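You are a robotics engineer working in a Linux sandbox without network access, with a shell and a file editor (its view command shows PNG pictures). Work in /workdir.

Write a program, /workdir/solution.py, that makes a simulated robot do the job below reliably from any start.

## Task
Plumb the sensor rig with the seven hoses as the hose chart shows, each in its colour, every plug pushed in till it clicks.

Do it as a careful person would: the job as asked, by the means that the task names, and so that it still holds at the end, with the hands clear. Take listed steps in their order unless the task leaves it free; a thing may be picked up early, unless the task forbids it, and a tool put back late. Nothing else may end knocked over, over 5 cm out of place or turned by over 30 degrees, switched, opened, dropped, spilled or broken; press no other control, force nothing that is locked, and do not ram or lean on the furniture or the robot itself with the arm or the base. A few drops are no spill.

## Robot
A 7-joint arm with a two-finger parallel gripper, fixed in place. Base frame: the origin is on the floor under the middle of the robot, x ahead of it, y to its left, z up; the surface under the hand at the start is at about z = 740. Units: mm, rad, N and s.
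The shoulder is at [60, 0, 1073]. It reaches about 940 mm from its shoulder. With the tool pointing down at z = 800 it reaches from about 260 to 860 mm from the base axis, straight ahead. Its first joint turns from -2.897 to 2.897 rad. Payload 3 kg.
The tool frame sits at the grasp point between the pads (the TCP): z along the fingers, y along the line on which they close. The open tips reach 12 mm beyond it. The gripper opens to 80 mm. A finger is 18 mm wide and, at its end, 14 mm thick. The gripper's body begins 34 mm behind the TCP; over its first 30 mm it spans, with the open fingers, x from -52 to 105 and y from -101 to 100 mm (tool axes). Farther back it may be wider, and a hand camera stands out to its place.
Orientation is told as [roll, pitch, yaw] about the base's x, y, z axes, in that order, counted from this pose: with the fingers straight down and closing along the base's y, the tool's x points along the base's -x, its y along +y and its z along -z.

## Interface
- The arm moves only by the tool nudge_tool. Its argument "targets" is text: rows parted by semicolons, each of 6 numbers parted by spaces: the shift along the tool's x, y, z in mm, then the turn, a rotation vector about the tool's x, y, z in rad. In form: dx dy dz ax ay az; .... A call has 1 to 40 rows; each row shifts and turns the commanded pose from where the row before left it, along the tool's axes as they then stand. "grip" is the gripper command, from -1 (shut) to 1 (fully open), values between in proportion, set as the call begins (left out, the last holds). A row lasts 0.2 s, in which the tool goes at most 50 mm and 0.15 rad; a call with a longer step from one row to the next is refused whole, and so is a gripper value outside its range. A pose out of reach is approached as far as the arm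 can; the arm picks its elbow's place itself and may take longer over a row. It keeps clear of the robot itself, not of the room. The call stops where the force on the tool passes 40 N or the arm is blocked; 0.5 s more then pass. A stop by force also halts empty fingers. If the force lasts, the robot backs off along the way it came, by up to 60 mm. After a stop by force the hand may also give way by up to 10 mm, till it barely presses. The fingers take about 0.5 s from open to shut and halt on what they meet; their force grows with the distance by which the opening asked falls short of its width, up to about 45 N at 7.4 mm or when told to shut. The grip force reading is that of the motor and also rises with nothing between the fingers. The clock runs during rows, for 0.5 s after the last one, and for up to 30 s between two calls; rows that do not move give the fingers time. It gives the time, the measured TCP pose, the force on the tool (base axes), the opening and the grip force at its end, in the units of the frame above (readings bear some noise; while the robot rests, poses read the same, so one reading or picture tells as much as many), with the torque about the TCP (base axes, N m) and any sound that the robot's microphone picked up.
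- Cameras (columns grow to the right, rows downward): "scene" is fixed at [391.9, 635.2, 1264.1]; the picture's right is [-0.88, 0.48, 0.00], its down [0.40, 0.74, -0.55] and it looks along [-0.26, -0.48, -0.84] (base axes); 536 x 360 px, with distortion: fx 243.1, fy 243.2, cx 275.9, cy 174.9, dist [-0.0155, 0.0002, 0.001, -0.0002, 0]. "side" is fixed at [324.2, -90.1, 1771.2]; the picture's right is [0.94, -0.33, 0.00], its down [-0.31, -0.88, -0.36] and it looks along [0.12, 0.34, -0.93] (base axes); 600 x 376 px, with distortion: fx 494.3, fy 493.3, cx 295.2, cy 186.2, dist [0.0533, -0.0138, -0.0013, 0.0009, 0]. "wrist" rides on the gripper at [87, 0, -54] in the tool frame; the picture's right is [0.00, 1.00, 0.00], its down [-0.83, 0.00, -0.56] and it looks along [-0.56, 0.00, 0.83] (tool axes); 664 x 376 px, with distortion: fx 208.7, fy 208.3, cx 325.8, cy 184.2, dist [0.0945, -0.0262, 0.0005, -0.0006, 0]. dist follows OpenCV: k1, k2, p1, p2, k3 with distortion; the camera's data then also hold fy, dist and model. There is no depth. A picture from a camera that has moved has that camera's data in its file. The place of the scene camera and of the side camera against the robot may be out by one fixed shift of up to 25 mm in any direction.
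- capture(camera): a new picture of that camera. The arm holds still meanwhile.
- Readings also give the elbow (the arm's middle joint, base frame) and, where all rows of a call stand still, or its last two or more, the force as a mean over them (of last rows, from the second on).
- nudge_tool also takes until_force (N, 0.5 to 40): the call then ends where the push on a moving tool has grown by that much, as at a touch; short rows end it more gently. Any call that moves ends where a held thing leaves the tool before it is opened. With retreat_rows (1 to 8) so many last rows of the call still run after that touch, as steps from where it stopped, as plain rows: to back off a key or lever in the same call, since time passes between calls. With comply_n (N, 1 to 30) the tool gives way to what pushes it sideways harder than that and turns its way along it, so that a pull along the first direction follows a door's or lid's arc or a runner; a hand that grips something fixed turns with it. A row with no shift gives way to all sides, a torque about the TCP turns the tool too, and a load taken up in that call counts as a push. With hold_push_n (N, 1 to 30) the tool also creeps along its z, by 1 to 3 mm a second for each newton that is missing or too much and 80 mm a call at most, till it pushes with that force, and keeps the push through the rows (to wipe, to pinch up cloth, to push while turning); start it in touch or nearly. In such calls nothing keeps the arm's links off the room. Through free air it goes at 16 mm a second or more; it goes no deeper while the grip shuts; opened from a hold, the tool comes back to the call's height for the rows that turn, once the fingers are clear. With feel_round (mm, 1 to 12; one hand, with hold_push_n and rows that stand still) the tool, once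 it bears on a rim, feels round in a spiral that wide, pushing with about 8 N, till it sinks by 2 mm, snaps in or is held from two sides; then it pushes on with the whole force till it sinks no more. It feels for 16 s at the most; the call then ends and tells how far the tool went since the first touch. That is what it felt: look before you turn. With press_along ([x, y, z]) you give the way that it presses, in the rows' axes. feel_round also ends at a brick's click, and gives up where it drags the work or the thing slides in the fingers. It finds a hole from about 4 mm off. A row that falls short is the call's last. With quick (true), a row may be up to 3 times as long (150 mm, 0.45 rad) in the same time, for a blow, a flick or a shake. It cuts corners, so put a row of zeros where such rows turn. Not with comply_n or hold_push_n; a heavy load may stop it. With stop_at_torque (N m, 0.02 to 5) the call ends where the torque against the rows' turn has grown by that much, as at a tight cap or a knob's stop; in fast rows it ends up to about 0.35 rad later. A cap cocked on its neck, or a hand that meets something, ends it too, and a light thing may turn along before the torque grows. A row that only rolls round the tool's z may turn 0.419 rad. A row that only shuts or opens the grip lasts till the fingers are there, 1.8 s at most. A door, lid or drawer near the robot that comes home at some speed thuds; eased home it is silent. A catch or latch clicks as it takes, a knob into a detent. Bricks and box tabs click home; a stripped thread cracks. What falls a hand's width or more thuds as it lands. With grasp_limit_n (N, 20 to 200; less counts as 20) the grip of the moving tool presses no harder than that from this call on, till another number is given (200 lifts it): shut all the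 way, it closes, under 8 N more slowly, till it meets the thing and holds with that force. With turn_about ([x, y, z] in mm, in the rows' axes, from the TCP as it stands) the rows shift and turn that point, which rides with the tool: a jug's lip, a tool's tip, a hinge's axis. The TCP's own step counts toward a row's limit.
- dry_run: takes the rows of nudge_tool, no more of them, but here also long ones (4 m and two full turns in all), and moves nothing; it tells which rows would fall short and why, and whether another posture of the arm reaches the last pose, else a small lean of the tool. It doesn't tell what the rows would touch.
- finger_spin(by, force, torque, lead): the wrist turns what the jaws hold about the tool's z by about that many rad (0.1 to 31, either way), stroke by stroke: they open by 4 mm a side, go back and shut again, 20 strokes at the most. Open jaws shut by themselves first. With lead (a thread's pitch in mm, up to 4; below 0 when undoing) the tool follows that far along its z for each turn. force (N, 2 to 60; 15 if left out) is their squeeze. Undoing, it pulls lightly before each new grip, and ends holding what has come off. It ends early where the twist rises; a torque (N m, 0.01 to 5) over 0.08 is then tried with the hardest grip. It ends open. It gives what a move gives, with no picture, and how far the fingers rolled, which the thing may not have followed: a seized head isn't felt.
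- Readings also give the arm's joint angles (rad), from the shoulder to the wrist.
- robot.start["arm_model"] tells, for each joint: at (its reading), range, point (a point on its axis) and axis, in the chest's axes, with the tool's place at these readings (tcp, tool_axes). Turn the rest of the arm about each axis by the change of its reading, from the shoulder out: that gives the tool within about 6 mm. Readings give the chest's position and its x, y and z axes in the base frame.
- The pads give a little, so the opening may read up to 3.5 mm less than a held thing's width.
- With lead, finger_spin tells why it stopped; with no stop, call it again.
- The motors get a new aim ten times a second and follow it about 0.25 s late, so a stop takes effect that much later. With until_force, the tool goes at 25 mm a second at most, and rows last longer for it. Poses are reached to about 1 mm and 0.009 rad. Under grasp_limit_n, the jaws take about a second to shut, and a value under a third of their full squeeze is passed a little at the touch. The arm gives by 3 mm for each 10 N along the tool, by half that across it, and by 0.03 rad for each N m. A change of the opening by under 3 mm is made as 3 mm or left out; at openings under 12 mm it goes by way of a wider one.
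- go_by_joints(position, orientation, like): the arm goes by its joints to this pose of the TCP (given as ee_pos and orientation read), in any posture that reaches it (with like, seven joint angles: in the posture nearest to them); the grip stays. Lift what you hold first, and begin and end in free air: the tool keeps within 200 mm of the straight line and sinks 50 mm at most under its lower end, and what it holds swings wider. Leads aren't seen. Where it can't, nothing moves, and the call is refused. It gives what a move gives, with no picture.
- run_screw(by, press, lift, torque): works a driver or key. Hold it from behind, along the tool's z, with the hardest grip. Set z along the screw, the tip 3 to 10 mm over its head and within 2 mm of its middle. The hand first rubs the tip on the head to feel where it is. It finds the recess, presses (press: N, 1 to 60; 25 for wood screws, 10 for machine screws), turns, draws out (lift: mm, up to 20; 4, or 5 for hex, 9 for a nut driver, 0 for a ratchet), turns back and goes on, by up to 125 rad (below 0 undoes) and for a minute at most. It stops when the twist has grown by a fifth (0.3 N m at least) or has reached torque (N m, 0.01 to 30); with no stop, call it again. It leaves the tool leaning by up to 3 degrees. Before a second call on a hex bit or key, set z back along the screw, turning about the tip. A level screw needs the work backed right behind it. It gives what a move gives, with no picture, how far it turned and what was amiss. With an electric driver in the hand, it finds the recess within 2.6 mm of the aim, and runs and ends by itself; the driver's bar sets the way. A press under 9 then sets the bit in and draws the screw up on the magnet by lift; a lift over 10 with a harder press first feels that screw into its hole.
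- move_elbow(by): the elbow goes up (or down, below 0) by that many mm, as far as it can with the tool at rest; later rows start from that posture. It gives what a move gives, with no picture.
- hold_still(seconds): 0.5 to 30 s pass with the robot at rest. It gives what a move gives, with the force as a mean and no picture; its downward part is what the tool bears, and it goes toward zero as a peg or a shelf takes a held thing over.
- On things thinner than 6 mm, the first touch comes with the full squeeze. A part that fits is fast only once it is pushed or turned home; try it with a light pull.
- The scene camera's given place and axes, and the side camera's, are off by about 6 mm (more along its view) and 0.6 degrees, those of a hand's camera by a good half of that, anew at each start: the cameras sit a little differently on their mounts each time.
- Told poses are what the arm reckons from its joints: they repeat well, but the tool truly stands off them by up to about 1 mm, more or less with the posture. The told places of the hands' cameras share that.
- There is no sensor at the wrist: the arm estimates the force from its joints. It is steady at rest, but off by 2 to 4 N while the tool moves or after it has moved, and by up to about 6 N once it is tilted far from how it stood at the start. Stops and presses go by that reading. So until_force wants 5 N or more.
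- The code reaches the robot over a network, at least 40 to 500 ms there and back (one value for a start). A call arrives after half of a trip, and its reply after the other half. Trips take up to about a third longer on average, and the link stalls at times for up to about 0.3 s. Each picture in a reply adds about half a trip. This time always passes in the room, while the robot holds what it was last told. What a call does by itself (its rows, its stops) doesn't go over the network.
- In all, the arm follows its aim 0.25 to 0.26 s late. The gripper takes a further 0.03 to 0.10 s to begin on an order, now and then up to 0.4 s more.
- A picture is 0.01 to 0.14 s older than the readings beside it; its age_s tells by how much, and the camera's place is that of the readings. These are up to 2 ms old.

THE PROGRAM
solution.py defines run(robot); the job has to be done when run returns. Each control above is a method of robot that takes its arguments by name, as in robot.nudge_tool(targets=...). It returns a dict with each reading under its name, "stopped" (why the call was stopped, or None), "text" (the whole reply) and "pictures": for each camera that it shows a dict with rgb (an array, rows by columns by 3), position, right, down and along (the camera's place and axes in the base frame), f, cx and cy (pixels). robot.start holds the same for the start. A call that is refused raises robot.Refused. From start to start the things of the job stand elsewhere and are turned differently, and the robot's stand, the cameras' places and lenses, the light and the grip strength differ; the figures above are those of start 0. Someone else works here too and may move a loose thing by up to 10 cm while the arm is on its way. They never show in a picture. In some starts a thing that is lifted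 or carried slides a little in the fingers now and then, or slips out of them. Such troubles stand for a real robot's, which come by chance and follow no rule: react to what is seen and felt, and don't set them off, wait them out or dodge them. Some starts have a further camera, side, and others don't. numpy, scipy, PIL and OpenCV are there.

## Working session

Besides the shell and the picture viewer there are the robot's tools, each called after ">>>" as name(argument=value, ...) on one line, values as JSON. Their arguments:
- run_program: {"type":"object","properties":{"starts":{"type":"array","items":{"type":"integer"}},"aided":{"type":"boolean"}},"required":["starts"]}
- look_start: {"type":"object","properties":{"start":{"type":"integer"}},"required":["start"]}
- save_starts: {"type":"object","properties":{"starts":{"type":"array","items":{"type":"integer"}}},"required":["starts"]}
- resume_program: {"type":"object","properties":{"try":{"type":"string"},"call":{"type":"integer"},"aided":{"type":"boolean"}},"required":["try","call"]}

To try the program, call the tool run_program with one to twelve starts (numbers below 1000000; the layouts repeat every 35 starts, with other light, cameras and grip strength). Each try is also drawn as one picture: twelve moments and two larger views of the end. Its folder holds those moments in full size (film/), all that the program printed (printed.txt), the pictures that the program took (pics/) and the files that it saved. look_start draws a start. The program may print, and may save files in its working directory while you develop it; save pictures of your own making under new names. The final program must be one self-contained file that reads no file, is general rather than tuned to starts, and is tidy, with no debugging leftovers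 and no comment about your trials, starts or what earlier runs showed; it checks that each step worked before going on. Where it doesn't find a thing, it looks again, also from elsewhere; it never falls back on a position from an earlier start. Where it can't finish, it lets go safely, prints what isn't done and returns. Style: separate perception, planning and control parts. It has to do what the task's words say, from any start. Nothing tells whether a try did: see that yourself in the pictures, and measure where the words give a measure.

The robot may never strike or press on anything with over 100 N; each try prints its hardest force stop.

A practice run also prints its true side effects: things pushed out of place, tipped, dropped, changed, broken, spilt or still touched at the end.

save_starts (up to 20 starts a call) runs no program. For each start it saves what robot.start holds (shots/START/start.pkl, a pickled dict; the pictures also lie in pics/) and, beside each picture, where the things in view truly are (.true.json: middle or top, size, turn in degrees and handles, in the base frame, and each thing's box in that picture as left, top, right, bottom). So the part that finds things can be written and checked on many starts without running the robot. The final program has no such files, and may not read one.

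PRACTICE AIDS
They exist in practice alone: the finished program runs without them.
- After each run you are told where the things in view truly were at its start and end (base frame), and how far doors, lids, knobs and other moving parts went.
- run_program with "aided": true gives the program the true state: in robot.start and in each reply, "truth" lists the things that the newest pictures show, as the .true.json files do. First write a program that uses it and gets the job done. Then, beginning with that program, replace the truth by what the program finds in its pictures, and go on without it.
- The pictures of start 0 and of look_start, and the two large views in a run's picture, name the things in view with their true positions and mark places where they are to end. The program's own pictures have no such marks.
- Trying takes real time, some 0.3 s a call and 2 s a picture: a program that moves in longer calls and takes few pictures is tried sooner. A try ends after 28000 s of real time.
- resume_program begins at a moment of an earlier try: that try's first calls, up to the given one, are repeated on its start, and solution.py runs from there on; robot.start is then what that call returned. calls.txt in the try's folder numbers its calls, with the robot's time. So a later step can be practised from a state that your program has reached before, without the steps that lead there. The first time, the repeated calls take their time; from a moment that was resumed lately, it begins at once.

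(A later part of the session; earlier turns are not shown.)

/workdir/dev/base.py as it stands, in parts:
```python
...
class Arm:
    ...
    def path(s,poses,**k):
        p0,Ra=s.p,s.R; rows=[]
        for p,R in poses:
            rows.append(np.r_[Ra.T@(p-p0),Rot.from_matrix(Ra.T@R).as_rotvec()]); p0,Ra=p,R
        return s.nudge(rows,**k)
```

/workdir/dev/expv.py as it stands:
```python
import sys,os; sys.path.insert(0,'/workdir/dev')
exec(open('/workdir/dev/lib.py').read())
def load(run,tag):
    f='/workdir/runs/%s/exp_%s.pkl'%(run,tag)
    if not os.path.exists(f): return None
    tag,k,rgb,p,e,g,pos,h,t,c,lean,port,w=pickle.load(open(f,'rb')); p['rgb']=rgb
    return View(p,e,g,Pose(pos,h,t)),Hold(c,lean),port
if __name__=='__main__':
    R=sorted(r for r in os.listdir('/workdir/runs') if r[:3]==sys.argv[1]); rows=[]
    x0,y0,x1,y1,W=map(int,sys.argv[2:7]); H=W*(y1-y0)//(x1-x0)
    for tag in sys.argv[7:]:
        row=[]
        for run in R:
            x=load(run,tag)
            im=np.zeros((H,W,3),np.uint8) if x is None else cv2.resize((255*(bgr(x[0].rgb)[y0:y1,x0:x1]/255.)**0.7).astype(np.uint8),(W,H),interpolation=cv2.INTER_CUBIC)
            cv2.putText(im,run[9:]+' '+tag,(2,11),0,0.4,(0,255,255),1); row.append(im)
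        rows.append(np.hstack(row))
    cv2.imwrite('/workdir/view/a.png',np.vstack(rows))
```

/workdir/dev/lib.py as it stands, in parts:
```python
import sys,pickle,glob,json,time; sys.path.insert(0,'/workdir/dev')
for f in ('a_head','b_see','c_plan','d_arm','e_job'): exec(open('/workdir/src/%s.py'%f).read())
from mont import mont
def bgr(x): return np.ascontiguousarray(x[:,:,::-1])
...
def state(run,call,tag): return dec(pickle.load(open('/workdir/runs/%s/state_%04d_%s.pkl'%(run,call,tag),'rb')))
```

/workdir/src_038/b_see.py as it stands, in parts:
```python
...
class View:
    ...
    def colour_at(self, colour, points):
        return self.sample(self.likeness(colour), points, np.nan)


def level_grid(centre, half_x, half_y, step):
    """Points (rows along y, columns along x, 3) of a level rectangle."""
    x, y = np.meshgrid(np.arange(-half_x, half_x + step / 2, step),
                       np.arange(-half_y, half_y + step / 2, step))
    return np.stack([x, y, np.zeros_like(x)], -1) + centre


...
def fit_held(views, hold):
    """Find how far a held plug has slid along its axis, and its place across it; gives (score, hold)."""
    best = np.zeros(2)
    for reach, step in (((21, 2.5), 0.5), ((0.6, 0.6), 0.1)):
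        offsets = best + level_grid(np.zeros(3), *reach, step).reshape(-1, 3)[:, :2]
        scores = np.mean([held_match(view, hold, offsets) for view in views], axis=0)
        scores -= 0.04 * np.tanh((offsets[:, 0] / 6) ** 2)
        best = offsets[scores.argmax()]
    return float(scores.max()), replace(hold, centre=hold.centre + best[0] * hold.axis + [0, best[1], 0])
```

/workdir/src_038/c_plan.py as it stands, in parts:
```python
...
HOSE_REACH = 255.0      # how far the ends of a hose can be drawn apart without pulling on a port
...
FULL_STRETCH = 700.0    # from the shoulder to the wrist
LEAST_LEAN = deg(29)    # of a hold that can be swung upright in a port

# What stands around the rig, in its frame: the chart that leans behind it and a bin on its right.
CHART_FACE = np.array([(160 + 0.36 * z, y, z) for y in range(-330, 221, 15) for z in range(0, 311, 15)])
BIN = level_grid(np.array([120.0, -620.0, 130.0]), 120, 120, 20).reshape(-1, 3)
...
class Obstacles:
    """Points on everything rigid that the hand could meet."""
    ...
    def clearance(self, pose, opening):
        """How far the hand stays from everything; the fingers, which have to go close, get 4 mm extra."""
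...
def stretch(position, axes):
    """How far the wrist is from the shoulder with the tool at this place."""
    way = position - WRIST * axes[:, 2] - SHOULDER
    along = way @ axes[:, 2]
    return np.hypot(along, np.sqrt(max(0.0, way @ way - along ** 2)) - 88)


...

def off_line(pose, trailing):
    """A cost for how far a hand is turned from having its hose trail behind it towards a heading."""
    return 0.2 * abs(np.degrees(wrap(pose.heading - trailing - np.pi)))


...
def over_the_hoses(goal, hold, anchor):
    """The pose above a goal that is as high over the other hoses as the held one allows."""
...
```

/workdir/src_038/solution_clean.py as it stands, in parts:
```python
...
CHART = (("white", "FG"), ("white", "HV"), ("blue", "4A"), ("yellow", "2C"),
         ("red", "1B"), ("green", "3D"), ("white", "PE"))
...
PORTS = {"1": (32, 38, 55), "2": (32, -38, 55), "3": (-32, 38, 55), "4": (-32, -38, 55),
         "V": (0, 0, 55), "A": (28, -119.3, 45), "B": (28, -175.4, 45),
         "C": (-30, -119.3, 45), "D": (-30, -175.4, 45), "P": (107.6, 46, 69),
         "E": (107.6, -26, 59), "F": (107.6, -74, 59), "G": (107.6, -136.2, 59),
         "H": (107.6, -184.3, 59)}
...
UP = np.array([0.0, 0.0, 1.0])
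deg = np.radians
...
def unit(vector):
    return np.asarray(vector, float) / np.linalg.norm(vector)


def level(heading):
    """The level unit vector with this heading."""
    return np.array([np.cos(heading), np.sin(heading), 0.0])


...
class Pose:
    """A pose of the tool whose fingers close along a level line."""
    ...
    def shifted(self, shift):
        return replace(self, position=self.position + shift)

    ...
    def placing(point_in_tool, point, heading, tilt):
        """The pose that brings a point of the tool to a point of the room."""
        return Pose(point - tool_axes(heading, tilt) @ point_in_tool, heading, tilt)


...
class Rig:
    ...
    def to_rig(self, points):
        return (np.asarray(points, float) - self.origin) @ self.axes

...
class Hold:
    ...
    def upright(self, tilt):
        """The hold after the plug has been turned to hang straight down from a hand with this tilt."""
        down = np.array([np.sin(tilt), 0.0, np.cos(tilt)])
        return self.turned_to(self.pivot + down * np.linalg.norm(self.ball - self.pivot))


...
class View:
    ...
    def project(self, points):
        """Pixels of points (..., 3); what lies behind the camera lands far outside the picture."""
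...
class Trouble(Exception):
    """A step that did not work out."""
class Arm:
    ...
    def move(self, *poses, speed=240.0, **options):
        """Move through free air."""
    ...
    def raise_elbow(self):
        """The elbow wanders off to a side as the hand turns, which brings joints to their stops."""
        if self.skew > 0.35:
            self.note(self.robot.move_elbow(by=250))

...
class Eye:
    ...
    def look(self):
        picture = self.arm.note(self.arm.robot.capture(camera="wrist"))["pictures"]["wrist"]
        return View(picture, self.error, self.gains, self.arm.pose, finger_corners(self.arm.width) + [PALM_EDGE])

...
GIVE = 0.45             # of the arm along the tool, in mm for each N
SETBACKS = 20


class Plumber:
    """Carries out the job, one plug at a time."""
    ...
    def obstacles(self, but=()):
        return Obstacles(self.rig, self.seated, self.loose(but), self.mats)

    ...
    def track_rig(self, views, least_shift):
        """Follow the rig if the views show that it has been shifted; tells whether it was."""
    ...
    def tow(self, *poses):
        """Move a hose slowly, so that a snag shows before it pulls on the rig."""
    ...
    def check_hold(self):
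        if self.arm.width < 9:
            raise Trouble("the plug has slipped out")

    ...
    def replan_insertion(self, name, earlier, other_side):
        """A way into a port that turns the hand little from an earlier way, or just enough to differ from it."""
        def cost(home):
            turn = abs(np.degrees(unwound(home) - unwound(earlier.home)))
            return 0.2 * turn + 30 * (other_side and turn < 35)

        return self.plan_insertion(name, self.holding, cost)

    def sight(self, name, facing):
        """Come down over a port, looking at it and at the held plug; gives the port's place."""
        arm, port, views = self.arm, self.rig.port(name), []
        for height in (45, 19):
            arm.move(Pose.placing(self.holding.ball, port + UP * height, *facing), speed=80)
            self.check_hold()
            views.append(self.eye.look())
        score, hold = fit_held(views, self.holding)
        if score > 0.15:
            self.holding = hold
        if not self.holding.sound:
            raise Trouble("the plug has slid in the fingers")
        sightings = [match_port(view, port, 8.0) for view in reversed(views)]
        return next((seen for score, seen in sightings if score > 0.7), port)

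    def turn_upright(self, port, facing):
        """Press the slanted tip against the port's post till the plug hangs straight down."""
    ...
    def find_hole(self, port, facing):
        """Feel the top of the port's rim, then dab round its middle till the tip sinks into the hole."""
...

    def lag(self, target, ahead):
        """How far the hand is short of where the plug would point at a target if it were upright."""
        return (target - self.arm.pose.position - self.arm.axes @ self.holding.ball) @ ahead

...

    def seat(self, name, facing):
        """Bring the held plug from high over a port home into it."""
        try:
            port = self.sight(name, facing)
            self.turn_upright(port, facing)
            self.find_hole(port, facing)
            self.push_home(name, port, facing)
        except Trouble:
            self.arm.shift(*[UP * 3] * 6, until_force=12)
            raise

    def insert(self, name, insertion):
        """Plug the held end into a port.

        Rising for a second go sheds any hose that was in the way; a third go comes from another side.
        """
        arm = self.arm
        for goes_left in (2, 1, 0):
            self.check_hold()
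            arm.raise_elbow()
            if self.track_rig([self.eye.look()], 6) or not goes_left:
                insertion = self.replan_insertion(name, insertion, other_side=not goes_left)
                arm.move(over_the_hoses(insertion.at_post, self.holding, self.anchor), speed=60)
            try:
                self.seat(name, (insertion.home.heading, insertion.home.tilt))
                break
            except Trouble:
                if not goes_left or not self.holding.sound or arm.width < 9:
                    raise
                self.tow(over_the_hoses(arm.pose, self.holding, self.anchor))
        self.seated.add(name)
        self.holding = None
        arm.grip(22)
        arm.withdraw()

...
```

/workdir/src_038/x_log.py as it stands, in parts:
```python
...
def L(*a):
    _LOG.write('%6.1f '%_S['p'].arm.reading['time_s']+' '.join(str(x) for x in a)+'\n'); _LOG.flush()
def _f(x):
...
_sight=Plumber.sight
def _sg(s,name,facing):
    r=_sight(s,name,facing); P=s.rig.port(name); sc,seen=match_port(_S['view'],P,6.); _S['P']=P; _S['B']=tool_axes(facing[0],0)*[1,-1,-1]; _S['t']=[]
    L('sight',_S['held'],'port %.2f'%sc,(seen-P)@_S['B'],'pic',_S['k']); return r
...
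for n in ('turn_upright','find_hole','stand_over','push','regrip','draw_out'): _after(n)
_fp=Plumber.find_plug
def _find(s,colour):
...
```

View /workdir/view/a.png

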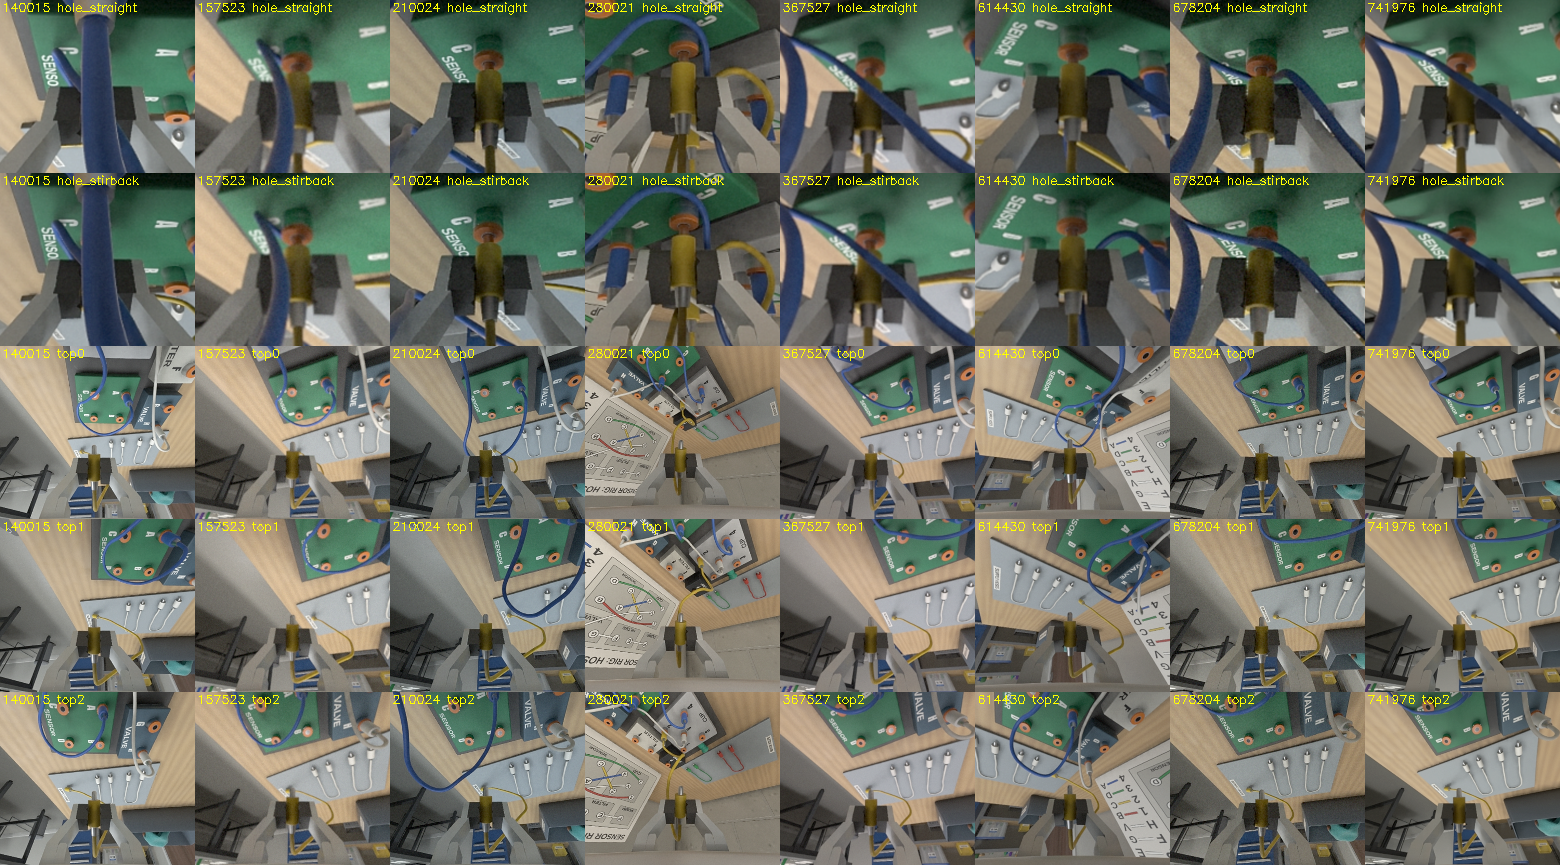

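```bash
cd /workdir; cat dev/ed.py; python3 - <<'EOF'
import sys; sys.path.insert(0,'/workdir/dev')
def sub(f,a,b):
    p='/workdir/src/%s.py'%f; s=open(p).read(); assert s.count(a)==1,(f,a,s.count(a)); open(p,'w').write(s.replace(a,b))
s=open('/workdir/src/b_see.py').read().rstrip('\n')
print(repr(s[-200:])); print(repr(open('/workdir/src/b_see.py').read()[-30:]), repr(open('/workdir/src/c_plan.py').read()[:30]))
sub('b_see','''    return float(scores.max()), replace(hold, centre=hold.centre + best[0] * hold.axis + [0, best[1], 0])
''','''    return float(scores.max()), replace(hold, centre=hold.centre + best[0] * hold.axis + [0, best[1], 0])


def hose_in_gap(view, colour, port):
    """The area in square mm that a hose covers of the gap between a port and a plug whose tip is in its hole."""
    step = 0.5
    side = unit(np.cross(UP, port - view.position))
    gap = port + level_grid(np.array([0.0, 5.5, 0.0]), 10, 5.5, step)[..., :2] @ np.array([side, UP])
    return step ** 2 * np.sum(view.colour_at(colour, gap) > 0.7)
''')
sub('c_plan','''def off_line(pose, trailing):''','''def detours(port, hold, facing, obstacles, anchor):
    """Low poses beside a port from which a plug can be brought in under a hose that hangs over it."""
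    over, poses = Pose.placing(hold.ball, port + UP * LOW_SIGHT, *facing), []
    for ahead, left in DETOURS:
        aside = ahead * level(facing[0]) + left * level(facing[0] + np.pi / 2)
        pose = over.shifted(aside)
        if (min(obstacles.clearance(over.shifted(part * aside), 12.0) for part in (0.35, 0.7, 1.0)) > 4
                and stretch(pose.position, pose.axes) < FULL_STRETCH - 8
                and (anchor is None or np.linalg.norm(port + aside - anchor) < HOSE_REACH - 30)):
            poses.append(pose)
    return poses


def off_line(pose, trailing):''')
sub('c_plan','''LEAST_LEAN = deg(29)    # of a hold that can be swung upright in a port
''','''LEAST_LEAN = deg(29)    # of a hold that can be swung upright in a port
HIGH_SIGHT, LOW_SIGHT = 45.0, 19.0   # of a plug's tip over a port while both are looked at
DETOURS = ((35, 25), (5, 50), (45, 0), (35, -25), (5, -50), (-30, 0))   # ahead and left of a port
''')
sub('e_job','''    def sight(self, name, facing):
        """Come down over a port, looking at it and at the held plug; gives the port's place."""
        arm, port, views = self.arm, self.rig.port(name), []
        for height in (45, 19):
            arm.move(Pose.placing(self.holding.ball, port + UP * height, *facing), speed=80)
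            self.check_hold()
''','''    def sight(self, name, facing, detour):
        """Come down over a port, straight or by a detour, looking at it and at the plug; gives the port's place."""
        arm, port, views = self.arm, self.rig.port(name), []
        high, low = (Pose.placing(self.holding.ball, port + UP * height, *facing) for height in (HIGH_SIGHT, LOW_SIGHT))
        if detour:
            self.tow(over_the_hoses(detour, self.holding, self.anchor))
        for pose in (detour or high, low):
            arm.move(pose, speed=80)
            self.check_hold()
''')
sub('e_job','''    def lag(self, target, ahead):''','''    def check_gap(self, port):
        """A hose that the plug has drawn down with it would be pinched under the barrel."""
        colours = [colour for colour, ports in CHART if colour in STANDING_OUT and self.seated.issuperset(ports)]
        if colours:
            view = self.eye.look()
            if max(hose_in_gap(view, colour, port) for colour in colours) > 5:
                raise Trouble("a hose lies under the plug")

    def lag(self, target, ahead):''')
sub('e_job','''SETBACKS = 20
''','''STANDING_OUT = ("blue", "yellow", "red")   # the hoses that can be told from the rig in the hand's shade
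GOES = 4                # at a port in one hold
SETBACKS = 20
''')
sub('e_job','''    def seat(self, name, facing):
        """Bring the held plug from high over a port home into it."""
        try:
            port = self.sight(name, facing)
            self.turn_upright(port, facing)
            self.find_hole(port, facing)
''','''    def seat(self, name, facing, detour, wary):
        """Bring the held plug from high over a port home into it."""
        try:
            port = self.sight(name, facing, detour)
            self.turn_upright(port, facing)
            self.find_hole(port, facing)
            if wary:
                self.check_gap(port)
''')
sub('e_job','''        Rising for a second go sheds any hose that was in the way; a third go comes from another side.
        """
        arm = self.arm
        for goes_left in (2, 1, 0):
            self.check_hold()
            arm.raise_elbow()
            if self.track_rig([self.eye.look()], 6) or not goes_left:
                insertion = self.replan_insertion(name, insertion, other_side=not goes_left)
                arm.move(over_the_hoses(insertion.at_post, self.holding, self.anchor), speed=60)
            try:
                self.seat(name, (insertion.home.heading, insertion.home.tilt))
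                break
            except Trouble:
                if not goes_left or not self.holding.sound or arm.width < 9:
''','''        Rising for a further go sheds any hose that was in the way, and a detour keeps it off the plug;
        the last go comes from another side.
        """
        arm = self.arm
        for go in range(GOES):
            last = go == GOES - 1
            self.check_hold()
            arm.raise_elbow()
            if self.track_rig([self.eye.look()], 6) or last:
                insertion = self.replan_insertion(name, insertion, other_side=last)
                arm.move(over_the_hoses(insertion.at_post, self.holding, self.anchor), speed=60)
            facing = insertion.home.heading, insertion.home.tilt
            ways = [None] + detours(self.rig.port(name), self.holding, facing, self.obstacles(), self.anchor)
            try:
                self.seat(name, facing, ways[go % len(ways)], wary=not last)
                break
            except Trouble:
                if last or not self.holding.sound or arm.width < 9:
''')
sub('x_log','''def _sg(s,name,facing):
    r=_sight(s,name,facing);''','''def _sg(s,name,facing,detour):
    if detour: L('   detour',_f(detour))
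    r=_sight(s,name,facing,detour);''')
sub('x_log','''_fp=Plumber.find_plug''','''_hg=hose_in_gap
def hose_in_gap(view,colour,port):
    r=_hg(view,colour,port); s=_S['p']; L('   gap',colour,'%.1f'%r,'pic',_S['k']); name=min(PORTS,key=lambda n:np.linalg.norm(s.rig.port(n)-port))
    pickle.dump((name,_S['k'],view.picture['rgb'],{k:x for k,x in view.picture.items() if k!='rgb'},s.eye.error,s.eye.gains,view.pose.position,view.pose.heading,view.pose.tilt,s.holding.centre,s.holding.lean,port,s.arm.width),open('exp_%s_%03d.pkl'%(name,_S['k']),'wb'))
    return r
_fp=Plumber.find_plug''')
EOF
cat > src/x_exp.py <<'EOF'

GOES = 9
DETOURS = ((35, 25), (0, 0), (5, 50), (0, 0), (45, 0), (-30, 0))
_cg = Plumber.check_gap
def _cg2(s, port):
    try: _cg(s, port)
    except Trouble: pass
    if np.linalg.norm(port - s.rig.port('C')) < 15:
        _S['go'] = _S.get('go', 0) + 1
        if _S['go'] >= 7:
            print('experiment over'); raise SystemExit
        raise Trouble('forced')
Plumber.check_gap = _cg2
_run2 = run
def run(robot):
    try: _run2(robot)
    except SystemExit: pass
EOF
sh dev/mk.sh src/x_log.py src/x_exp.py; cat > /tmp/t.py <<'EOF'
import sys,os; sys.argv=['x']
exec(open('/workdir/dev/expv.py').read().split("if __name__")[0])
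for run in sorted(r for r in os.listdir('/workdir/runs') if r[:3]=='041'):
    out=[]
    for tag in ('hole_straight','hole_stirback'):
        v,h,port=load(run,tag); out.append([hose_in_gap(v,c,port) for c in ('blue','red','yellow')])
    print(run,out)
st=state('038_start678204',358,'insert'); S=st['st']; name,ins=st['args']
obs=Obstacles(S['rig'],S['seated'],[p for l in S['lying'].values() for p in l],S['mats'])
f=(ins.home.heading,ins.home.tilt)
for hold in (S['holding'],S['holding'].upright(f[1])):
    print([S['rig'].to_rig(p.position).round() for p in detours(S['rig'].port('C'),hold,f,obs,None)])
EOF
python3 /tmp/t.py; awk 'length>120' src/[a-e]_*.py
```

```text
def sub(f,*pairs):
    f='/workdir/src/'+f; s=open(f).read()
    for a,b in zip(pairs[::2],pairs[1::2]):
        assert a in s,(f,a)
        s=s.replace(a,b)
    open(f,'w').write(s)
def cut(f,start,end,new):
    f='/workdir/src/'+f; s=open(f).read(); a=s.index(start); b=s.index(end,a) if end else len(s)
    open(f,'w').write(s[:a]+new+s[b:])
'    scores -= 0.04 * np.tanh((offsets[:, 0] / 6) ** 2)\n        best = offsets[scores.argmax()]\n    return float(scores.max()), replace(hold, centre=hold.centre + best[0] * hold.axis + [0, best[1], 0])'
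' hold.axis + [0, best[1], 0])\n' '\n\n# =========================='
1969 solution.py
041_start140015 [[np.float64(167.25), np.float64(0.0), np.float64(0.0)], [np.float64(173.5), np.float64(0.0), np.float64(0.0)]]
041_start157523 [[np.float64(12.5), np.float64(0.0), np.float64(75.75)], [np.float64(4.5), np.float64(0.0), np.float64(72.0)]]
041_start210024 [[np.float64(0.0), np.float64(0.0), np.float64(92.0)], [np.float64(0.0), np.float64(0.0), np.float64(85.0)]]
041_start280021 [[np.float64(0.0), np.float64(0.0), np.float64(69.25)], [np.float64(0.0), np.float64(0.0), np.float64(70.5)]]
041_start367527 [[np.float64(42.75), np.float64(0.0), np.float64(24.75)], [np.float64(44.0), np.float64(0.0), np.float64(12.25)]]
041_start614430 [[np.float64(0.0), np.float64(0.0), np.float64(71.25)], [np.float64(0.0), np.float64(0.0), np.float64(80.75)]]
041_start678204 [[np.float64(8.75), np.float64(0.0), np.float64(89.75)], [np.float64(45.75), np.float64(0.0), np.float64(73.5)]]
041_start741976 [[np.float64(47.75), np.float64(0.0), np.float64(13.75)], [np.float64(57.5), np.float64(0.0), np.float64(38.0)]]
[array([ -69., -104.,   90.]), array([ -74., -142.,   90.]), array([-52., -82.,  90.]), array([-26., -78.,  90.]), array([ 11., -91.,  90.]), array([ -14., -147.,   90.])]
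[array([-74., -94.,  93.]), array([ -80., -133.,   93.]), array([-58., -73.,  93.]), array([-31., -68.,  93.]), array([  6., -81.,  93.]), array([ -19., -137.,   93.])]
```

>>> run_program(starts=[157523,367527,140015,280021,678204,210024,614430,741976,175016,35007], aided=true)

```text
start 157523: the program ran to its end; ended at 822 s after 525 calls; force stops 0; side effects: rig hose yellow4 a is still touched; rig hose blue6 is still touched; picture: runs/042_start157523/film.png
truly, at the start (base frame, mm): red hose middle [268.0, 387.0, 751.0]; red hose plug middle [316.0, 306.0, 754.0], turned 42.0 degrees; red hose plug middle [344.0, 332.0, 754.0], turned -137.0 degrees; white hose middle [835.0, -12.0, 751.0]; white hose plug middle [754.0, 36.0, 754.0], turned -132.0 degrees; white hose plug middle [780.0, 64.0, 754.0], turned 47.0 degrees; white hose middle [774.0, -79.0, 751.0]; white hose plug middle [693.0, -31.0, 754.0], turned -132.0 degrees; white hose plug middle [719.0, -3.0, 754.0], turned 47.0 degrees; white hose middle [713.0, -145.0, 751.0]; white hose plug middle [633.0, -97.0, 754.0], turned -132.0 degrees; white hose plug middle [658.0, -69.0, 754.0], turned 47.0 degrees; yellow hose middle [215.0, 338.0, 751.0]; yellow hose plug middle [263.0, 258.0, 754.0], turned -136.0 degrees; yellow hose plug middle [291.0, 283.0, 754.0], turned -136.0 degrees; green hose middle [375.0, 484.0, 751.0]
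truly, at the end (base frame, mm): red hose middle [268.0, 387.0, 751.0]; red hose plug middle [316.0, 306.0, 755.0], turned 43.0 degrees; red hose plug middle [344.0, 332.0, 755.0], turned -138.0 degrees; white hose middle [671.0, 187.0, 819.0]; white hose plug middle [657.0, 149.0, 809.0], turned -173.0 degrees; white hose plug middle [620.0, 199.0, 810.0], turned 116.0 degrees; white hose middle [590.0, 141.0, 831.0]; white hose plug middle [686.0, 111.0, 810.0], turned 169.0 degrees; white hose plug middle [491.0, 194.0, 806.0], turned 104.0 degrees; white hose middle [713.0, -145.0, 751.0]; white hose plug middle [633.0, -97.0, 755.0], turned -131.0 degrees; white hose plug middle [658.0, -70.0, 754.0], turned -131.0 degrees; yellow hose middle [624.0, 64.0, 817.0]; yellow hose plug middle [538.0, 80.0, 803.0], turned -37.0 degrees; yellow hose plug middle [629.0, -34.0, 750.0], turned 127.0 degrees; green hose middle [375.0, 484.0, 751.0]
experiment over

start 367527: the program ran to its end; ended at 918 s after 518 calls; force stops 0; side effects: rig hose yellow4 a is still touched; rig hose blue6 is still touched; picture: runs/042_start367527/film.png
truly, at the start (base frame, mm): red hose middle [272.0, 407.0, 751.0]; red hose plug middle [327.0, 330.0, 754.0], turned 47.0 degrees; red hose plug middle [353.0, 359.0, 754.0], turned -132.0 degrees; white hose middle [830.0, -20.0, 751.0]; white hose plug middle [757.0, 39.0, 754.0], turned -140.0 degrees; white hose plug middle [787.0, 63.0, 754.0], turned 39.0 degrees; white hose middle [760.0, -77.0, 751.0]; white hose plug middle [687.0, -18.0, 754.0], turned -140.0 degrees; white hose plug middle [717.0, 6.0, 754.0], turned 39.0 degrees; white hose middle [691.0, -134.0, 751.0]; white hose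 plug middle [618.0, -75.0, 754.0], turned -140.0 degrees; white hose plug middle [647.0, -51.0, 754.0], turned 39.0 degrees; yellow hose middle [223.0, 353.0, 751.0]; yellow hose plug middle [279.0, 277.0, 754.0], turned -131.0 degrees; yellow hose plug middle [304.0, 305.0, 754.0], turned -131.0 degrees; green hose middle [369.0, 512.0, 751.0]
truly, at the end (base frame, mm): red hose middle [272.0, 407.0, 751.0]; red hose plug middle [327.0, 330.0, 755.0], turned 45.0 degrees; red hose plug middle [353.0, 359.0, 755.0], turned -131.0 degrees; white hose middle [671.0, 211.0, 825.0]; white hose plug middle [655.0, 173.0, 810.0], turned -176.0 degrees; white hose plug middle [612.0, 218.0, 810.0], turned 123.0 degrees; white hose middle [589.0, 159.0, 829.0]; white hose plug middle [687.0, 139.0, 810.0], turned 170.0 degrees; white hose plug middle [484.0, 198.0, 806.0], turned 103.0 degrees; white hose middle [691.0, -134.0, 751.0]; white hose plug middle [618.0, -75.0, 755.0], turned -141.0 degrees; white hose plug middle [647.0, -51.0, 755.0], turned 39.0 degrees; yellow hose middle [630.0, 89.0, 828.0]; yellow hose plug middle [542.0, 92.0, 803.0], turned -9.0 degrees; yellow hose plug middle [646.0, -4.0, 759.0], turned 111.0 degrees; green hose middle [370.0, 513.0, 751.0]
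experiment over

start 140015: the program ran to its end; ended at 862 s after 534 calls; force stops 0; side effects: rig hose yellow4 a is still touched; rig hose white1 is still touched; rig hose blue6 is still touched; picture: runs/042_start140015/film.png
truly, at the start (base frame, mm): red hose middle [583.0, 228.0, 751.0]; red hose plug middle [562.0, 136.0, 754.0], turned -2.0 degrees; red hose plug middle [600.0, 136.0, 754.0], turned 179.0 degrees; white hose middle [698.0, -444.0, 751.0]; white hose plug middle [682.0, -351.0, 754.0], turned 179.0 degrees; white hose plug middle [720.0, -352.0, 754.0], turned -2.0 degrees; white hose middle [608.0, -440.0, 751.0]; white hose plug middle [592.0, -347.0, 754.0], turned 179.0 degrees; white hose plug middle [630.0, -349.0, 754.0], turned -2.0 degrees; white hose middle [518.0, -437.0, 751.0]; white hose plug middle [502.0, -344.0, 754.0], turned 179.0 degrees; white hose plug middle [540.0, -345.0, 754.0], turned -2.0 degrees; yellow hose middle [511.0, 229.0, 751.0]; yellow hose plug middle [490.0, 138.0, 754.0], turned -180.0 degrees; yellow hose plug middle [528.0, 137.0, 754.0], turned 180.0 degrees; green hose middle [727.0, 224.0, 751.0]
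truly, at the end (base frame, mm): red hose middle [583.0, 228.0, 751.0]; red hose plug middle [562.0, 136.0, 754.0], turned -2.0 degrees; red hose plug middle [600.0, 136.0, 754.0], turned 179.0 degrees; white hose middle [746.0, -199.0, 844.0]; white hose plug middle [702.0, -198.0, 810.0], turned 138.0 degrees; white hose plug middle [715.0, -137.0, 810.0], turned 72.0 degrees; white hose middle [653.0, -151.0, 829.0]; white hose plug middle [692.0, -244.0, 810.0], turned 107.0 degrees; white hose plug middle [625.0, -43.0, 806.0], turned 55.0 degrees; white hose middle [518.0, -437.0, 751.0]; white hose plug middle [502.0, -344.0, 755.0], turned 179.0 degrees; white hose plug middle [539.0, -345.0, 754.0], turned 178.0 degrees; yellow hose middle [620.0, -229.0, 816.0]; yellow hose plug middle [571.0, -154.0, 803.0], turned -77.0 degrees; yellow hose plug middle [549.0, -300.0, 750.0], turned 74.0 degrees; green hose middle [727.0, 224.0, 751.0]
experiment over

start 280021: the program ran to its end; ended at 865 s after 492 calls; force stops 0; side effects: rig hose yellow4 a is still touched; rig hose white1 is still touched; rig hose blue6 is still touched; picture: runs/042_start280021/film.png
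truly, at the start (base frame, mm): red hose middle [403.0, 168.0, 751.0]; red hose plug middle [387.0, 76.0, 754.0], turned 1.0 degrees; red hose plug middle [425.0, 77.0, 754.0], turned -178.0 degrees; white hose middle [557.0, -475.0, 751.0]; white hose plug middle [541.0, -383.0, 754.0], turned 179.0 degrees; white hose plug middle [579.0, -384.0, 754.0], turned -2.0 degrees; white hose middle [468.0, -472.0, 751.0]; white hose plug middle [451.0, -380.0, 754.0], turned 179.0 degrees; white hose plug middle [489.0, -381.0, 754.0], turned -2.0 degrees; white hose middle [378.0, -470.0, 751.0]; white hose plug middle [361.0, -377.0, 754.0], turned 179.0 degrees; white hose plug middle [399.0, -378.0, 754.0], turned -2.0 degrees; yellow hose middle [331.0, 166.0, 751.0]; yellow hose plug middle [315.0, 74.0, 754.0], turned -177.0 degrees; yellow hose plug middle [353.0, 75.0, 754.0], turned -177.0 degrees; green hose middle [547.0, 172.0, 751.0]
truly, at the end (base frame, mm): red hose middle [403.0, 168.0, 751.0]; red hose plug middle [387.0, 76.0, 755.0], turned 178.0 degrees; red hose plug middle [425.0, 77.0, 755.0], turned -179.0 degrees; white hose middle [611.0, -216.0, 835.0]; white hose plug middle [572.0, -225.0, 810.0], turned 147.0 degrees; white hose plug middle [571.0, -163.0, 810.0], turned 83.0 degrees; white hose middle [513.0, -194.0, 831.0]; white hose plug middle [574.0, -273.0, 810.0], turned 136.0 degrees; white hose plug middle [462.0, -92.0, 806.0], turned 70.0 degrees; white hose middle [378.0, -470.0, 751.0]; white hose plug middle [361.0, -377.0, 755.0], turned 178.0 degrees; white hose plug middle [399.0, -378.0, 755.0], turned -2.0 degrees; yellow hose middle [495.0, -274.0, 809.0]; yellow hose plug middle [435.0, -212.0, 802.0], turned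 -66.0 degrees; yellow hose plug middle [440.0, -367.0, 757.0], turned 114.0 degrees; green hose middle [547.0, 172.0, 751.0]
experiment over

start 678204: the program ran to its end; ended at 862 s after 511 calls; force stops 0; side effects: rig hose yellow4 a is still touched; rig hose white1 is still touched; rig hose blue6 is still touched; picture: runs/042_start678204/film.png
truly, at the start (base frame, mm): red hose middle [248.0, 480.0, 751.0]; red hose plug middle [313.0, 412.0, 754.0], turned 55.0 degrees; red hose plug middle [335.0, 443.0, 754.0], turned -124.0 degrees; white hose middle [805.0, 115.0, 751.0]; white hose plug middle [726.0, 166.0, 754.0], turned -134.0 degrees; white hose plug middle [753.0, 193.0, 754.0], turned 45.0 degrees; white hose middle [741.0, 51.0, 751.0]; white hose plug middle [662.0, 102.0, 754.0], turned -134.0 degrees; white hose plug middle [689.0, 129.0, 754.0], turned 45.0 degrees; white hose middle [678.0, -13.0, 751.0]; white hose plug middle [599.0, 38.0, 754.0], turned -134.0 degrees; white hose plug middle [626.0, 65.0, 754.0], turned 45.0 degrees; yellow hose middle [207.0, 420.0, 751.0]; yellow hose plug middle [273.0, 353.0, 754.0], turned -123.0 degrees; yellow hose plug middle [294.0, 384.0, 754.0], turned -123.0 degrees; green hose middle [330.0, 598.0, 751.0]
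truly, at the end (base frame, mm): red hose middle [248.0, 480.0, 751.0]; red hose plug middle [313.0, 412.0, 754.0], turned 55.0 degrees; red hose plug middle [335.0, 443.0, 754.0], turned -124.0 degrees; white hose middle [666.0, 309.0, 848.0]; white hose plug middle [641.0, 281.0, 810.0], turned -161.0 degrees; white hose plug middle [594.0, 322.0, 809.0], turned 133.0 degrees; white hose middle [580.0, 276.0, 838.0]; white hose plug middle [677.0, 250.0, 811.0], turned 107.0 degrees; white hose plug middle [469.0, 289.0, 806.0], turned 137.0 degrees; white hose middle [678.0, -13.0, 751.0]; white hose plug middle [599.0, 38.0, 755.0], turned -135.0 degrees; white hose plug middle [626.0, 65.0, 755.0], turned 45.0 degrees; yellow hose middle [627.0, 193.0, 814.0]; yellow hose plug middle [539.0, 189.0, 804.0], turned -16.0 degrees; yellow hose plug middle [659.0, 93.0, 757.0], turned 151.0 degrees; green hose middle [330.0, 598.0, 751.0]
experiment over

start 210024: the program ran to its end; ended at 846 s after 488 calls; force stops 0; side effects: rig hose yellow4 a is still touched; rig hose blue6 is still touched; picture: runs/042_start210024/film.png
truly, at the start (base frame, mm): red hose middle [461.0, 121.0, 751.0]; red hose plug middle [447.0, 28.0, 754.0], turned 2.0 degrees; red hose plug middle [485.0, 30.0, 754.0], turned -177.0 degrees; white hose middle [608.0, -526.0, 751.0]; white hose plug middle [586.0, -435.0, 754.0], turned -178.0 degrees; white hose plug middle [624.0, -433.0, 754.0], turned 1.0 degrees; white hose middle [518.0, -529.0, 751.0]; white hose plug middle [496.0, -437.0, 754.0], turned -178.0 degrees; white hose plug middle [534.0, -436.0, 754.0], turned 1.0 degrees; white hose middle [428.0, -531.0, 751.0]; white hose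 plug middle [406.0, -440.0, 754.0], turned -178.0 degrees; white hose plug middle [444.0, -439.0, 754.0], turned 1.0 degrees; yellow hose middle [389.0, 117.0, 751.0]; yellow hose plug middle [375.0, 24.0, 754.0], turned -175.0 degrees; yellow hose plug middle [413.0, 26.0, 754.0], turned -176.0 degrees; green hose middle [605.0, 128.0, 751.0]
truly, at the end (base frame, mm): red hose middle [461.0, 121.0, 751.0]; red hose plug middle [447.0, 28.0, 755.0], turned 0.0 degrees; red hose plug middle [485.0, 30.0, 755.0], turned -176.0 degrees; white hose middle [615.0, -276.0, 838.0]; white hose plug middle [571.0, -280.0, 810.0], turned 150.0 degrees; white hose plug middle [576.0, -219.0, 809.0], turned 74.0 degrees; white hose middle [522.0, -242.0, 825.0]; white hose plug middle [568.0, -328.0, 810.0], turned 161.0 degrees; white hose plug middle [474.0, -137.0, 805.0], turned 61.0 degrees; white hose middle [428.0, -531.0, 751.0]; white hose plug middle [407.0, -440.0, 755.0], turned -178.0 degrees; white hose plug middle [444.0, -439.0, 754.0], turned -178.0 degrees; yellow hose middle [489.0, -302.0, 825.0]; yellow hose plug middle [436.0, -253.0, 803.0], turned -70.0 degrees; yellow hose plug middle [455.0, -395.0, 757.0], turned 135.0 degrees; green hose middle [605.0, 128.0, 751.0]
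experiment over

start 614430: the program ran to its end; ended at 919 s after 502 calls; force stops 0; side effects: rig hose yellow4 a is still touched; rig hose white1 is still touched; rig hose blue6 is still touched; picture: runs/042_start614430/film.png
truly, at the start (base frame, mm): red hose middle [439.0, 204.0, 751.0]; red hose plug middle [413.0, 114.0, 754.0], turned -5.0 degrees; red hose plug middle [451.0, 111.0, 754.0], turned 176.0 degrees; white hose middle [536.0, -476.0, 751.0]; white hose plug middle [517.0, -384.0, 754.0], turned -179.0 degrees; white hose plug middle [555.0, -384.0, 754.0], turned 0.0 degrees; white hose middle [446.0, -476.0, 751.0]; white hose plug middle [427.0, -384.0, 754.0], turned -179.0 degrees; white hose plug middle [465.0, -384.0, 754.0], turned 0.0 degrees; white hose middle [356.0, -476.0, 751.0]; white hose plug middle [337.0, -384.0, 754.0], turned -179.0 degrees; white hose plug middle [375.0, -384.0, 754.0], turned 0.0 degrees; yellow hose middle [367.0, 210.0, 751.0]; yellow hose plug middle [341.0, 120.0, 754.0], turned 177.0 degrees; yellow hose plug middle [379.0, 117.0, 754.0], turned 177.0 degrees; green hose middle [583.0, 192.0, 751.0]
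truly, at the end (base frame, mm): red hose middle [439.0, 204.0, 751.0]; red hose plug middle [413.0, 114.0, 755.0], turned 60.0 degrees; red hose plug middle [451.0, 111.0, 755.0], turned 174.0 degrees; white hose middle [599.0, -222.0, 831.0]; white hose plug middle [561.0, -235.0, 809.0], turned 145.0 degrees; white hose plug middle [561.0, -173.0, 809.0], turned 84.0 degrees; white hose middle [503.0, -204.0, 830.0]; white hose plug middle [561.0, -283.0, 810.0], turned 142.0 degrees; white hose plug middle [453.0, -100.0, 805.0], turned 71.0 degrees; white hose middle [356.0, -476.0, 751.0]; white hose plug middle [337.0, -384.0, 755.0], turned 180.0 degrees; white hose plug middle [375.0, -384.0, 755.0], turned 5.0 degrees; yellow hose middle [484.0, -279.0, 806.0]; yellow hose plug middle [424.0, -220.0, 802.0], turned -63.0 degrees; yellow hose plug middle [430.0, -372.0, 756.0], turned 122.0 degrees; green hose middle [583.0, 192.0, 751.0]
experiment over

start 741976: the program ran to its end; ended at 875 s after 497 calls; force stops 0; side effects: rig hose yellow4 a is still touched; rig hose white1 is still touched; rig hose blue6 is still touched; picture: runs/042_start741976/film.png
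truly, at the start (base frame, mm): red hose middle [278.0, 378.0, 751.0]; red hose plug middle [339.0, 306.0, 754.0], turned 51.0 degrees; red hose plug middle [362.0, 336.0, 754.0], turned -128.0 degrees; white hose middle [853.0, 8.0, 751.0]; white hose plug middle [774.0, 60.0, 754.0], turned -134.0 degrees; white hose plug middle [802.0, 87.0, 754.0], turned 44.0 degrees; white hose middle [789.0, -55.0, 751.0]; white hose plug middle [710.0, -3.0, 754.0], turned -134.0 degrees; white hose plug middle [738.0, 24.0, 754.0], turned 44.0 degrees; white hose middle [725.0, -118.0, 751.0]; white hose plug middle [646.0, -66.0, 754.0], turned -134.0 degrees; white hose plug middle [674.0, -40.0, 754.0], turned 44.0 degrees; yellow hose middle [234.0, 321.0, 751.0]; yellow hose plug middle [294.0, 249.0, 754.0], turned -126.0 degrees; yellow hose plug middle [318.0, 279.0, 754.0], turned -127.0 degrees; green hose middle [367.0, 491.0, 751.0]
truly, at the end (base frame, mm): red hose middle [278.0, 378.0, 751.0]; red hose plug middle [339.0, 306.0, 755.0], turned 53.0 degrees; red hose plug middle [362.0, 336.0, 755.0], turned -129.0 degrees; white hose middle [737.0, 197.0, 848.0]; white hose plug middle [716.0, 188.0, 809.0], turned 173.0 degrees; white hose plug middle [676.0, 235.0, 809.0], turned 123.0 degrees; white hose middle [653.0, 188.0, 835.0]; white hose plug middle [748.0, 153.0, 809.0], turned 114.0 degrees; white hose plug middle [546.0, 219.0, 805.0], turned 124.0 degrees; white hose middle [725.0, -118.0, 751.0]; white hose plug middle [646.0, -66.0, 755.0], turned -135.0 degrees; white hose plug middle [674.0, -40.0, 755.0], turned 46.0 degrees; yellow hose middle [687.0, 111.0, 814.0]; yellow hose plug middle [602.0, 111.0, 803.0], turned -11.0 degrees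; yellow hose plug middle [706.0, 9.0, 757.0], turned 145.0 degrees; green hose middle [367.0, 491.0, 751.0]
experiment over

start 175016: the program ran to its end; ended at 823 s after 508 calls; force stops 0; side effects: rig hose yellow4 a is still touched; rig hose white1 is still touched; rig hose blue6 is still touched; picture: runs/042_start175016/film.png
truly, at the start (base frame, mm): red hose middle [588.0, 249.0, 751.0]; red hose plug middle [558.0, 160.0, 754.0], turned -8.0 degrees; red hose plug middle [595.0, 156.0, 754.0], turned 173.0 degrees; white hose middle [710.0, -454.0, 751.0]; white hose plug middle [690.0, -362.0, 754.0], turned -179.0 degrees; white hose plug middle [728.0, -362.0, 754.0], turned 0.0 degrees; white hose middle [620.0, -455.0, 751.0]; white hose plug middle [600.0, -363.0, 754.0], turned -179.0 degrees; white hose plug middle [638.0, -363.0, 754.0], turned 0.0 degrees; white hose middle [530.0, -456.0, 751.0]; white hose plug middle [510.0, -364.0, 754.0], turned -179.0 degrees; white hose plug middle [548.0, -363.0, 754.0], turned 0.0 degrees; yellow hose middle [516.0, 258.0, 751.0]; yellow hose plug middle [486.0, 169.0, 754.0], turned 175.0 degrees; yellow hose plug middle [524.0, 165.0, 754.0], turned 174.0 degrees; green hose middle [731.0, 231.0, 751.0]
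truly, at the end (base frame, mm): red hose middle [588.0, 249.0, 751.0]; red hose plug middle [558.0, 160.0, 754.0], turned -7.0 degrees; red hose plug middle [595.0, 156.0, 754.0], turned 173.0 degrees; white hose middle [777.0, -181.0, 827.0]; white hose plug middle [743.0, -194.0, 810.0], turned 144.0 degrees; white hose plug middle [744.0, -132.0, 810.0], turned 84.0 degrees; white hose middle [680.0, -164.0, 830.0]; white hose plug middle [743.0, -241.0, 810.0], turned 143.0 degrees; white hose plug middle [637.0, -57.0, 806.0], turned 44.0 degrees; white hose middle [530.0, -456.0, 751.0]; white hose plug middle [510.0, -364.0, 755.0], turned 2.0 degrees; white hose plug middle [548.0, -363.0, 755.0], turned 2.0 degrees; yellow hose middle [664.0, -244.0, 808.0]; yellow hose plug middle [607.0, -177.0, 802.0], turned -65.0 degrees; yellow hose plug middle [603.0, -334.0, 757.0], turned 111.0 degrees; green hose middle [731.0, 231.0, 751.0]
experiment over

start 35007: the program ran to its end; ended at 889 s after 511 calls; force stops 0; side effects: rig hose yellow4 a is still touched; rig hose blue6 is still touched; picture: runs/042_start35007/film.png
truly, at the start (base frame, mm): red hose middle [260.0, 433.0, 751.0]; red hose plug middle [296.0, 346.0, 754.0], turned 34.0 degrees; red hose plug middle [327.0, 368.0, 754.0], turned -146.0 degrees; white hose middle [807.0, 20.0, 751.0]; white hose plug middle [731.0, 76.0, 754.0], turned -138.0 degrees; white hose plug middle [760.0, 101.0, 754.0], turned 41.0 degrees; white hose middle [739.0, -40.0, 751.0]; white hose plug middle [664.0, 16.0, 754.0], turned -138.0 degrees; white hose plug middle [693.0, 42.0, 754.0], turned 41.0 degrees; white hose middle [672.0, -99.0, 751.0]; white hose plug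 middle [597.0, -43.0, 754.0], turned -138.0 degrees; white hose plug middle [625.0, -18.0, 754.0], turned 41.0 degrees; yellow hose middle [200.0, 392.0, 751.0]; yellow hose plug middle [236.0, 306.0, 754.0], turned -144.0 degrees; yellow hose plug middle [267.0, 327.0, 754.0], turned -144.0 degrees; green hose middle [379.0, 513.0, 751.0]
truly, at the end (base frame, mm): red hose middle [260.0, 433.0, 751.0]; red hose plug middle [296.0, 346.0, 754.0], turned 34.0 degrees; red hose plug middle [327.0, 368.0, 754.0], turned -146.0 degrees; white hose middle [650.0, 211.0, 836.0]; white hose plug middle [627.0, 188.0, 809.0], turned 172.0 degrees; white hose plug middle [586.0, 234.0, 809.0], turned 124.0 degrees; white hose middle [560.0, 172.0, 832.0]; white hose plug middle [658.0, 152.0, 810.0], turned 178.0 degrees; white hose plug middle [457.0, 219.0, 805.0], turned 103.0 degrees; white hose middle [672.0, -99.0, 751.0]; white hose plug middle [596.0, -43.0, 755.0], turned -134.0 degrees; white hose plug middle [624.0, -18.0, 754.0], turned -138.0 degrees; yellow hose middle [601.0, 104.0, 810.0]; yellow hose plug middle [514.0, 109.0, 803.0], turned -28.0 degrees; yellow hose plug middle [636.0, 1.0, 756.0], turned 172.0 degrees; green hose middle [379.0, 514.0, 751.0]
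experiment over
```

```bash
cd /workdir; cp src_038/solution_clean.py solution.py; for d in runs/042_*; do echo $d $(awk '/>> insert \[C/{f=1} f' $d/log.txt | grep -E "gap|TROUBLE|caught" | grep -v forced | awk '{if($2=="gap")printf "%s ", $4; else printf "[%s %s %s %s %s] ",$2,$3,$4,$5,$6}'); done
cat > dev/gapv.py <<'EOF'
import sys,os; sys.path.insert(0,'/workdir/dev')
exec(open('/workdir/dev/expv.py').read().split("if __name__")[0])
R=sorted(r for r in os.listdir('/workdir/runs') if r[:3]==sys.argv[1]); name=sys.argv[2]; cols=[]; W=150
for run in R:
    col=[]
    for f in sorted(glob.glob('/workdir/runs/%s/exp_%s_*.pkl'%(run,name))):
        v,h,port=load(run,f.split('exp_')[1][:-4]); c=v.project(port[None]+UP*12)[0]; S=1.35
        im=cv2.warpAffine(bgr(v.rgb),np.array([[S,0,W/2-c[0]*S],[0,S,W/2-c[1]*S]]),(W,W),flags=cv2.INTER_CUBIC); im=(255*(im/255.)**0.65).astype(np.uint8)
        cv2.putText(im,'%s %d'%(run[9:],hose_in_gap(v,'blue',port)),(2,11),0,0.42,(0,255,255),1); col.append(im)
    cols.append(col)
n=max(map(len,cols))
cv2.imwrite('/workdir/view/a.png',np.hstack([np.vstack(c+[np.zeros((W,W,3),np.uint8)]*(n-len(c))) for c in cols]))
EOF
python3 dev/gapv.py 042 C
```

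```text
runs/042_start140015 5.5 2.2 47.0 42.5 34.5 45.5 43.8
runs/042_start157523 1.2 2.2 3.8 8.0 7.0 7.0 27.8
runs/042_start175016 0.0 9.8 19.0 25.8 25.2 5.8 27.2
runs/042_start210024 12.0 64.0 16.5 2.8 6.8 50.5 68.2
runs/042_start280021 0.2 0.0 17.2 3.2 18.2 0.0 20.0
runs/042_start35007 5.8 13.5 55.2 49.8 53.0 52.8 58.2
runs/042_start367527 3.5 6.0 22.0 3.5 16.8 2.0 23.0
runs/042_start614430 7.2 3.8 33.8 35.5 32.0 1.2 24.2
runs/042_start678204 13.2 8.8 32.0 12.0 48.2 6.2 45.2
runs/042_start741976 2.2 3.0 11.2 1.5 10.0 0.0 7.2
```

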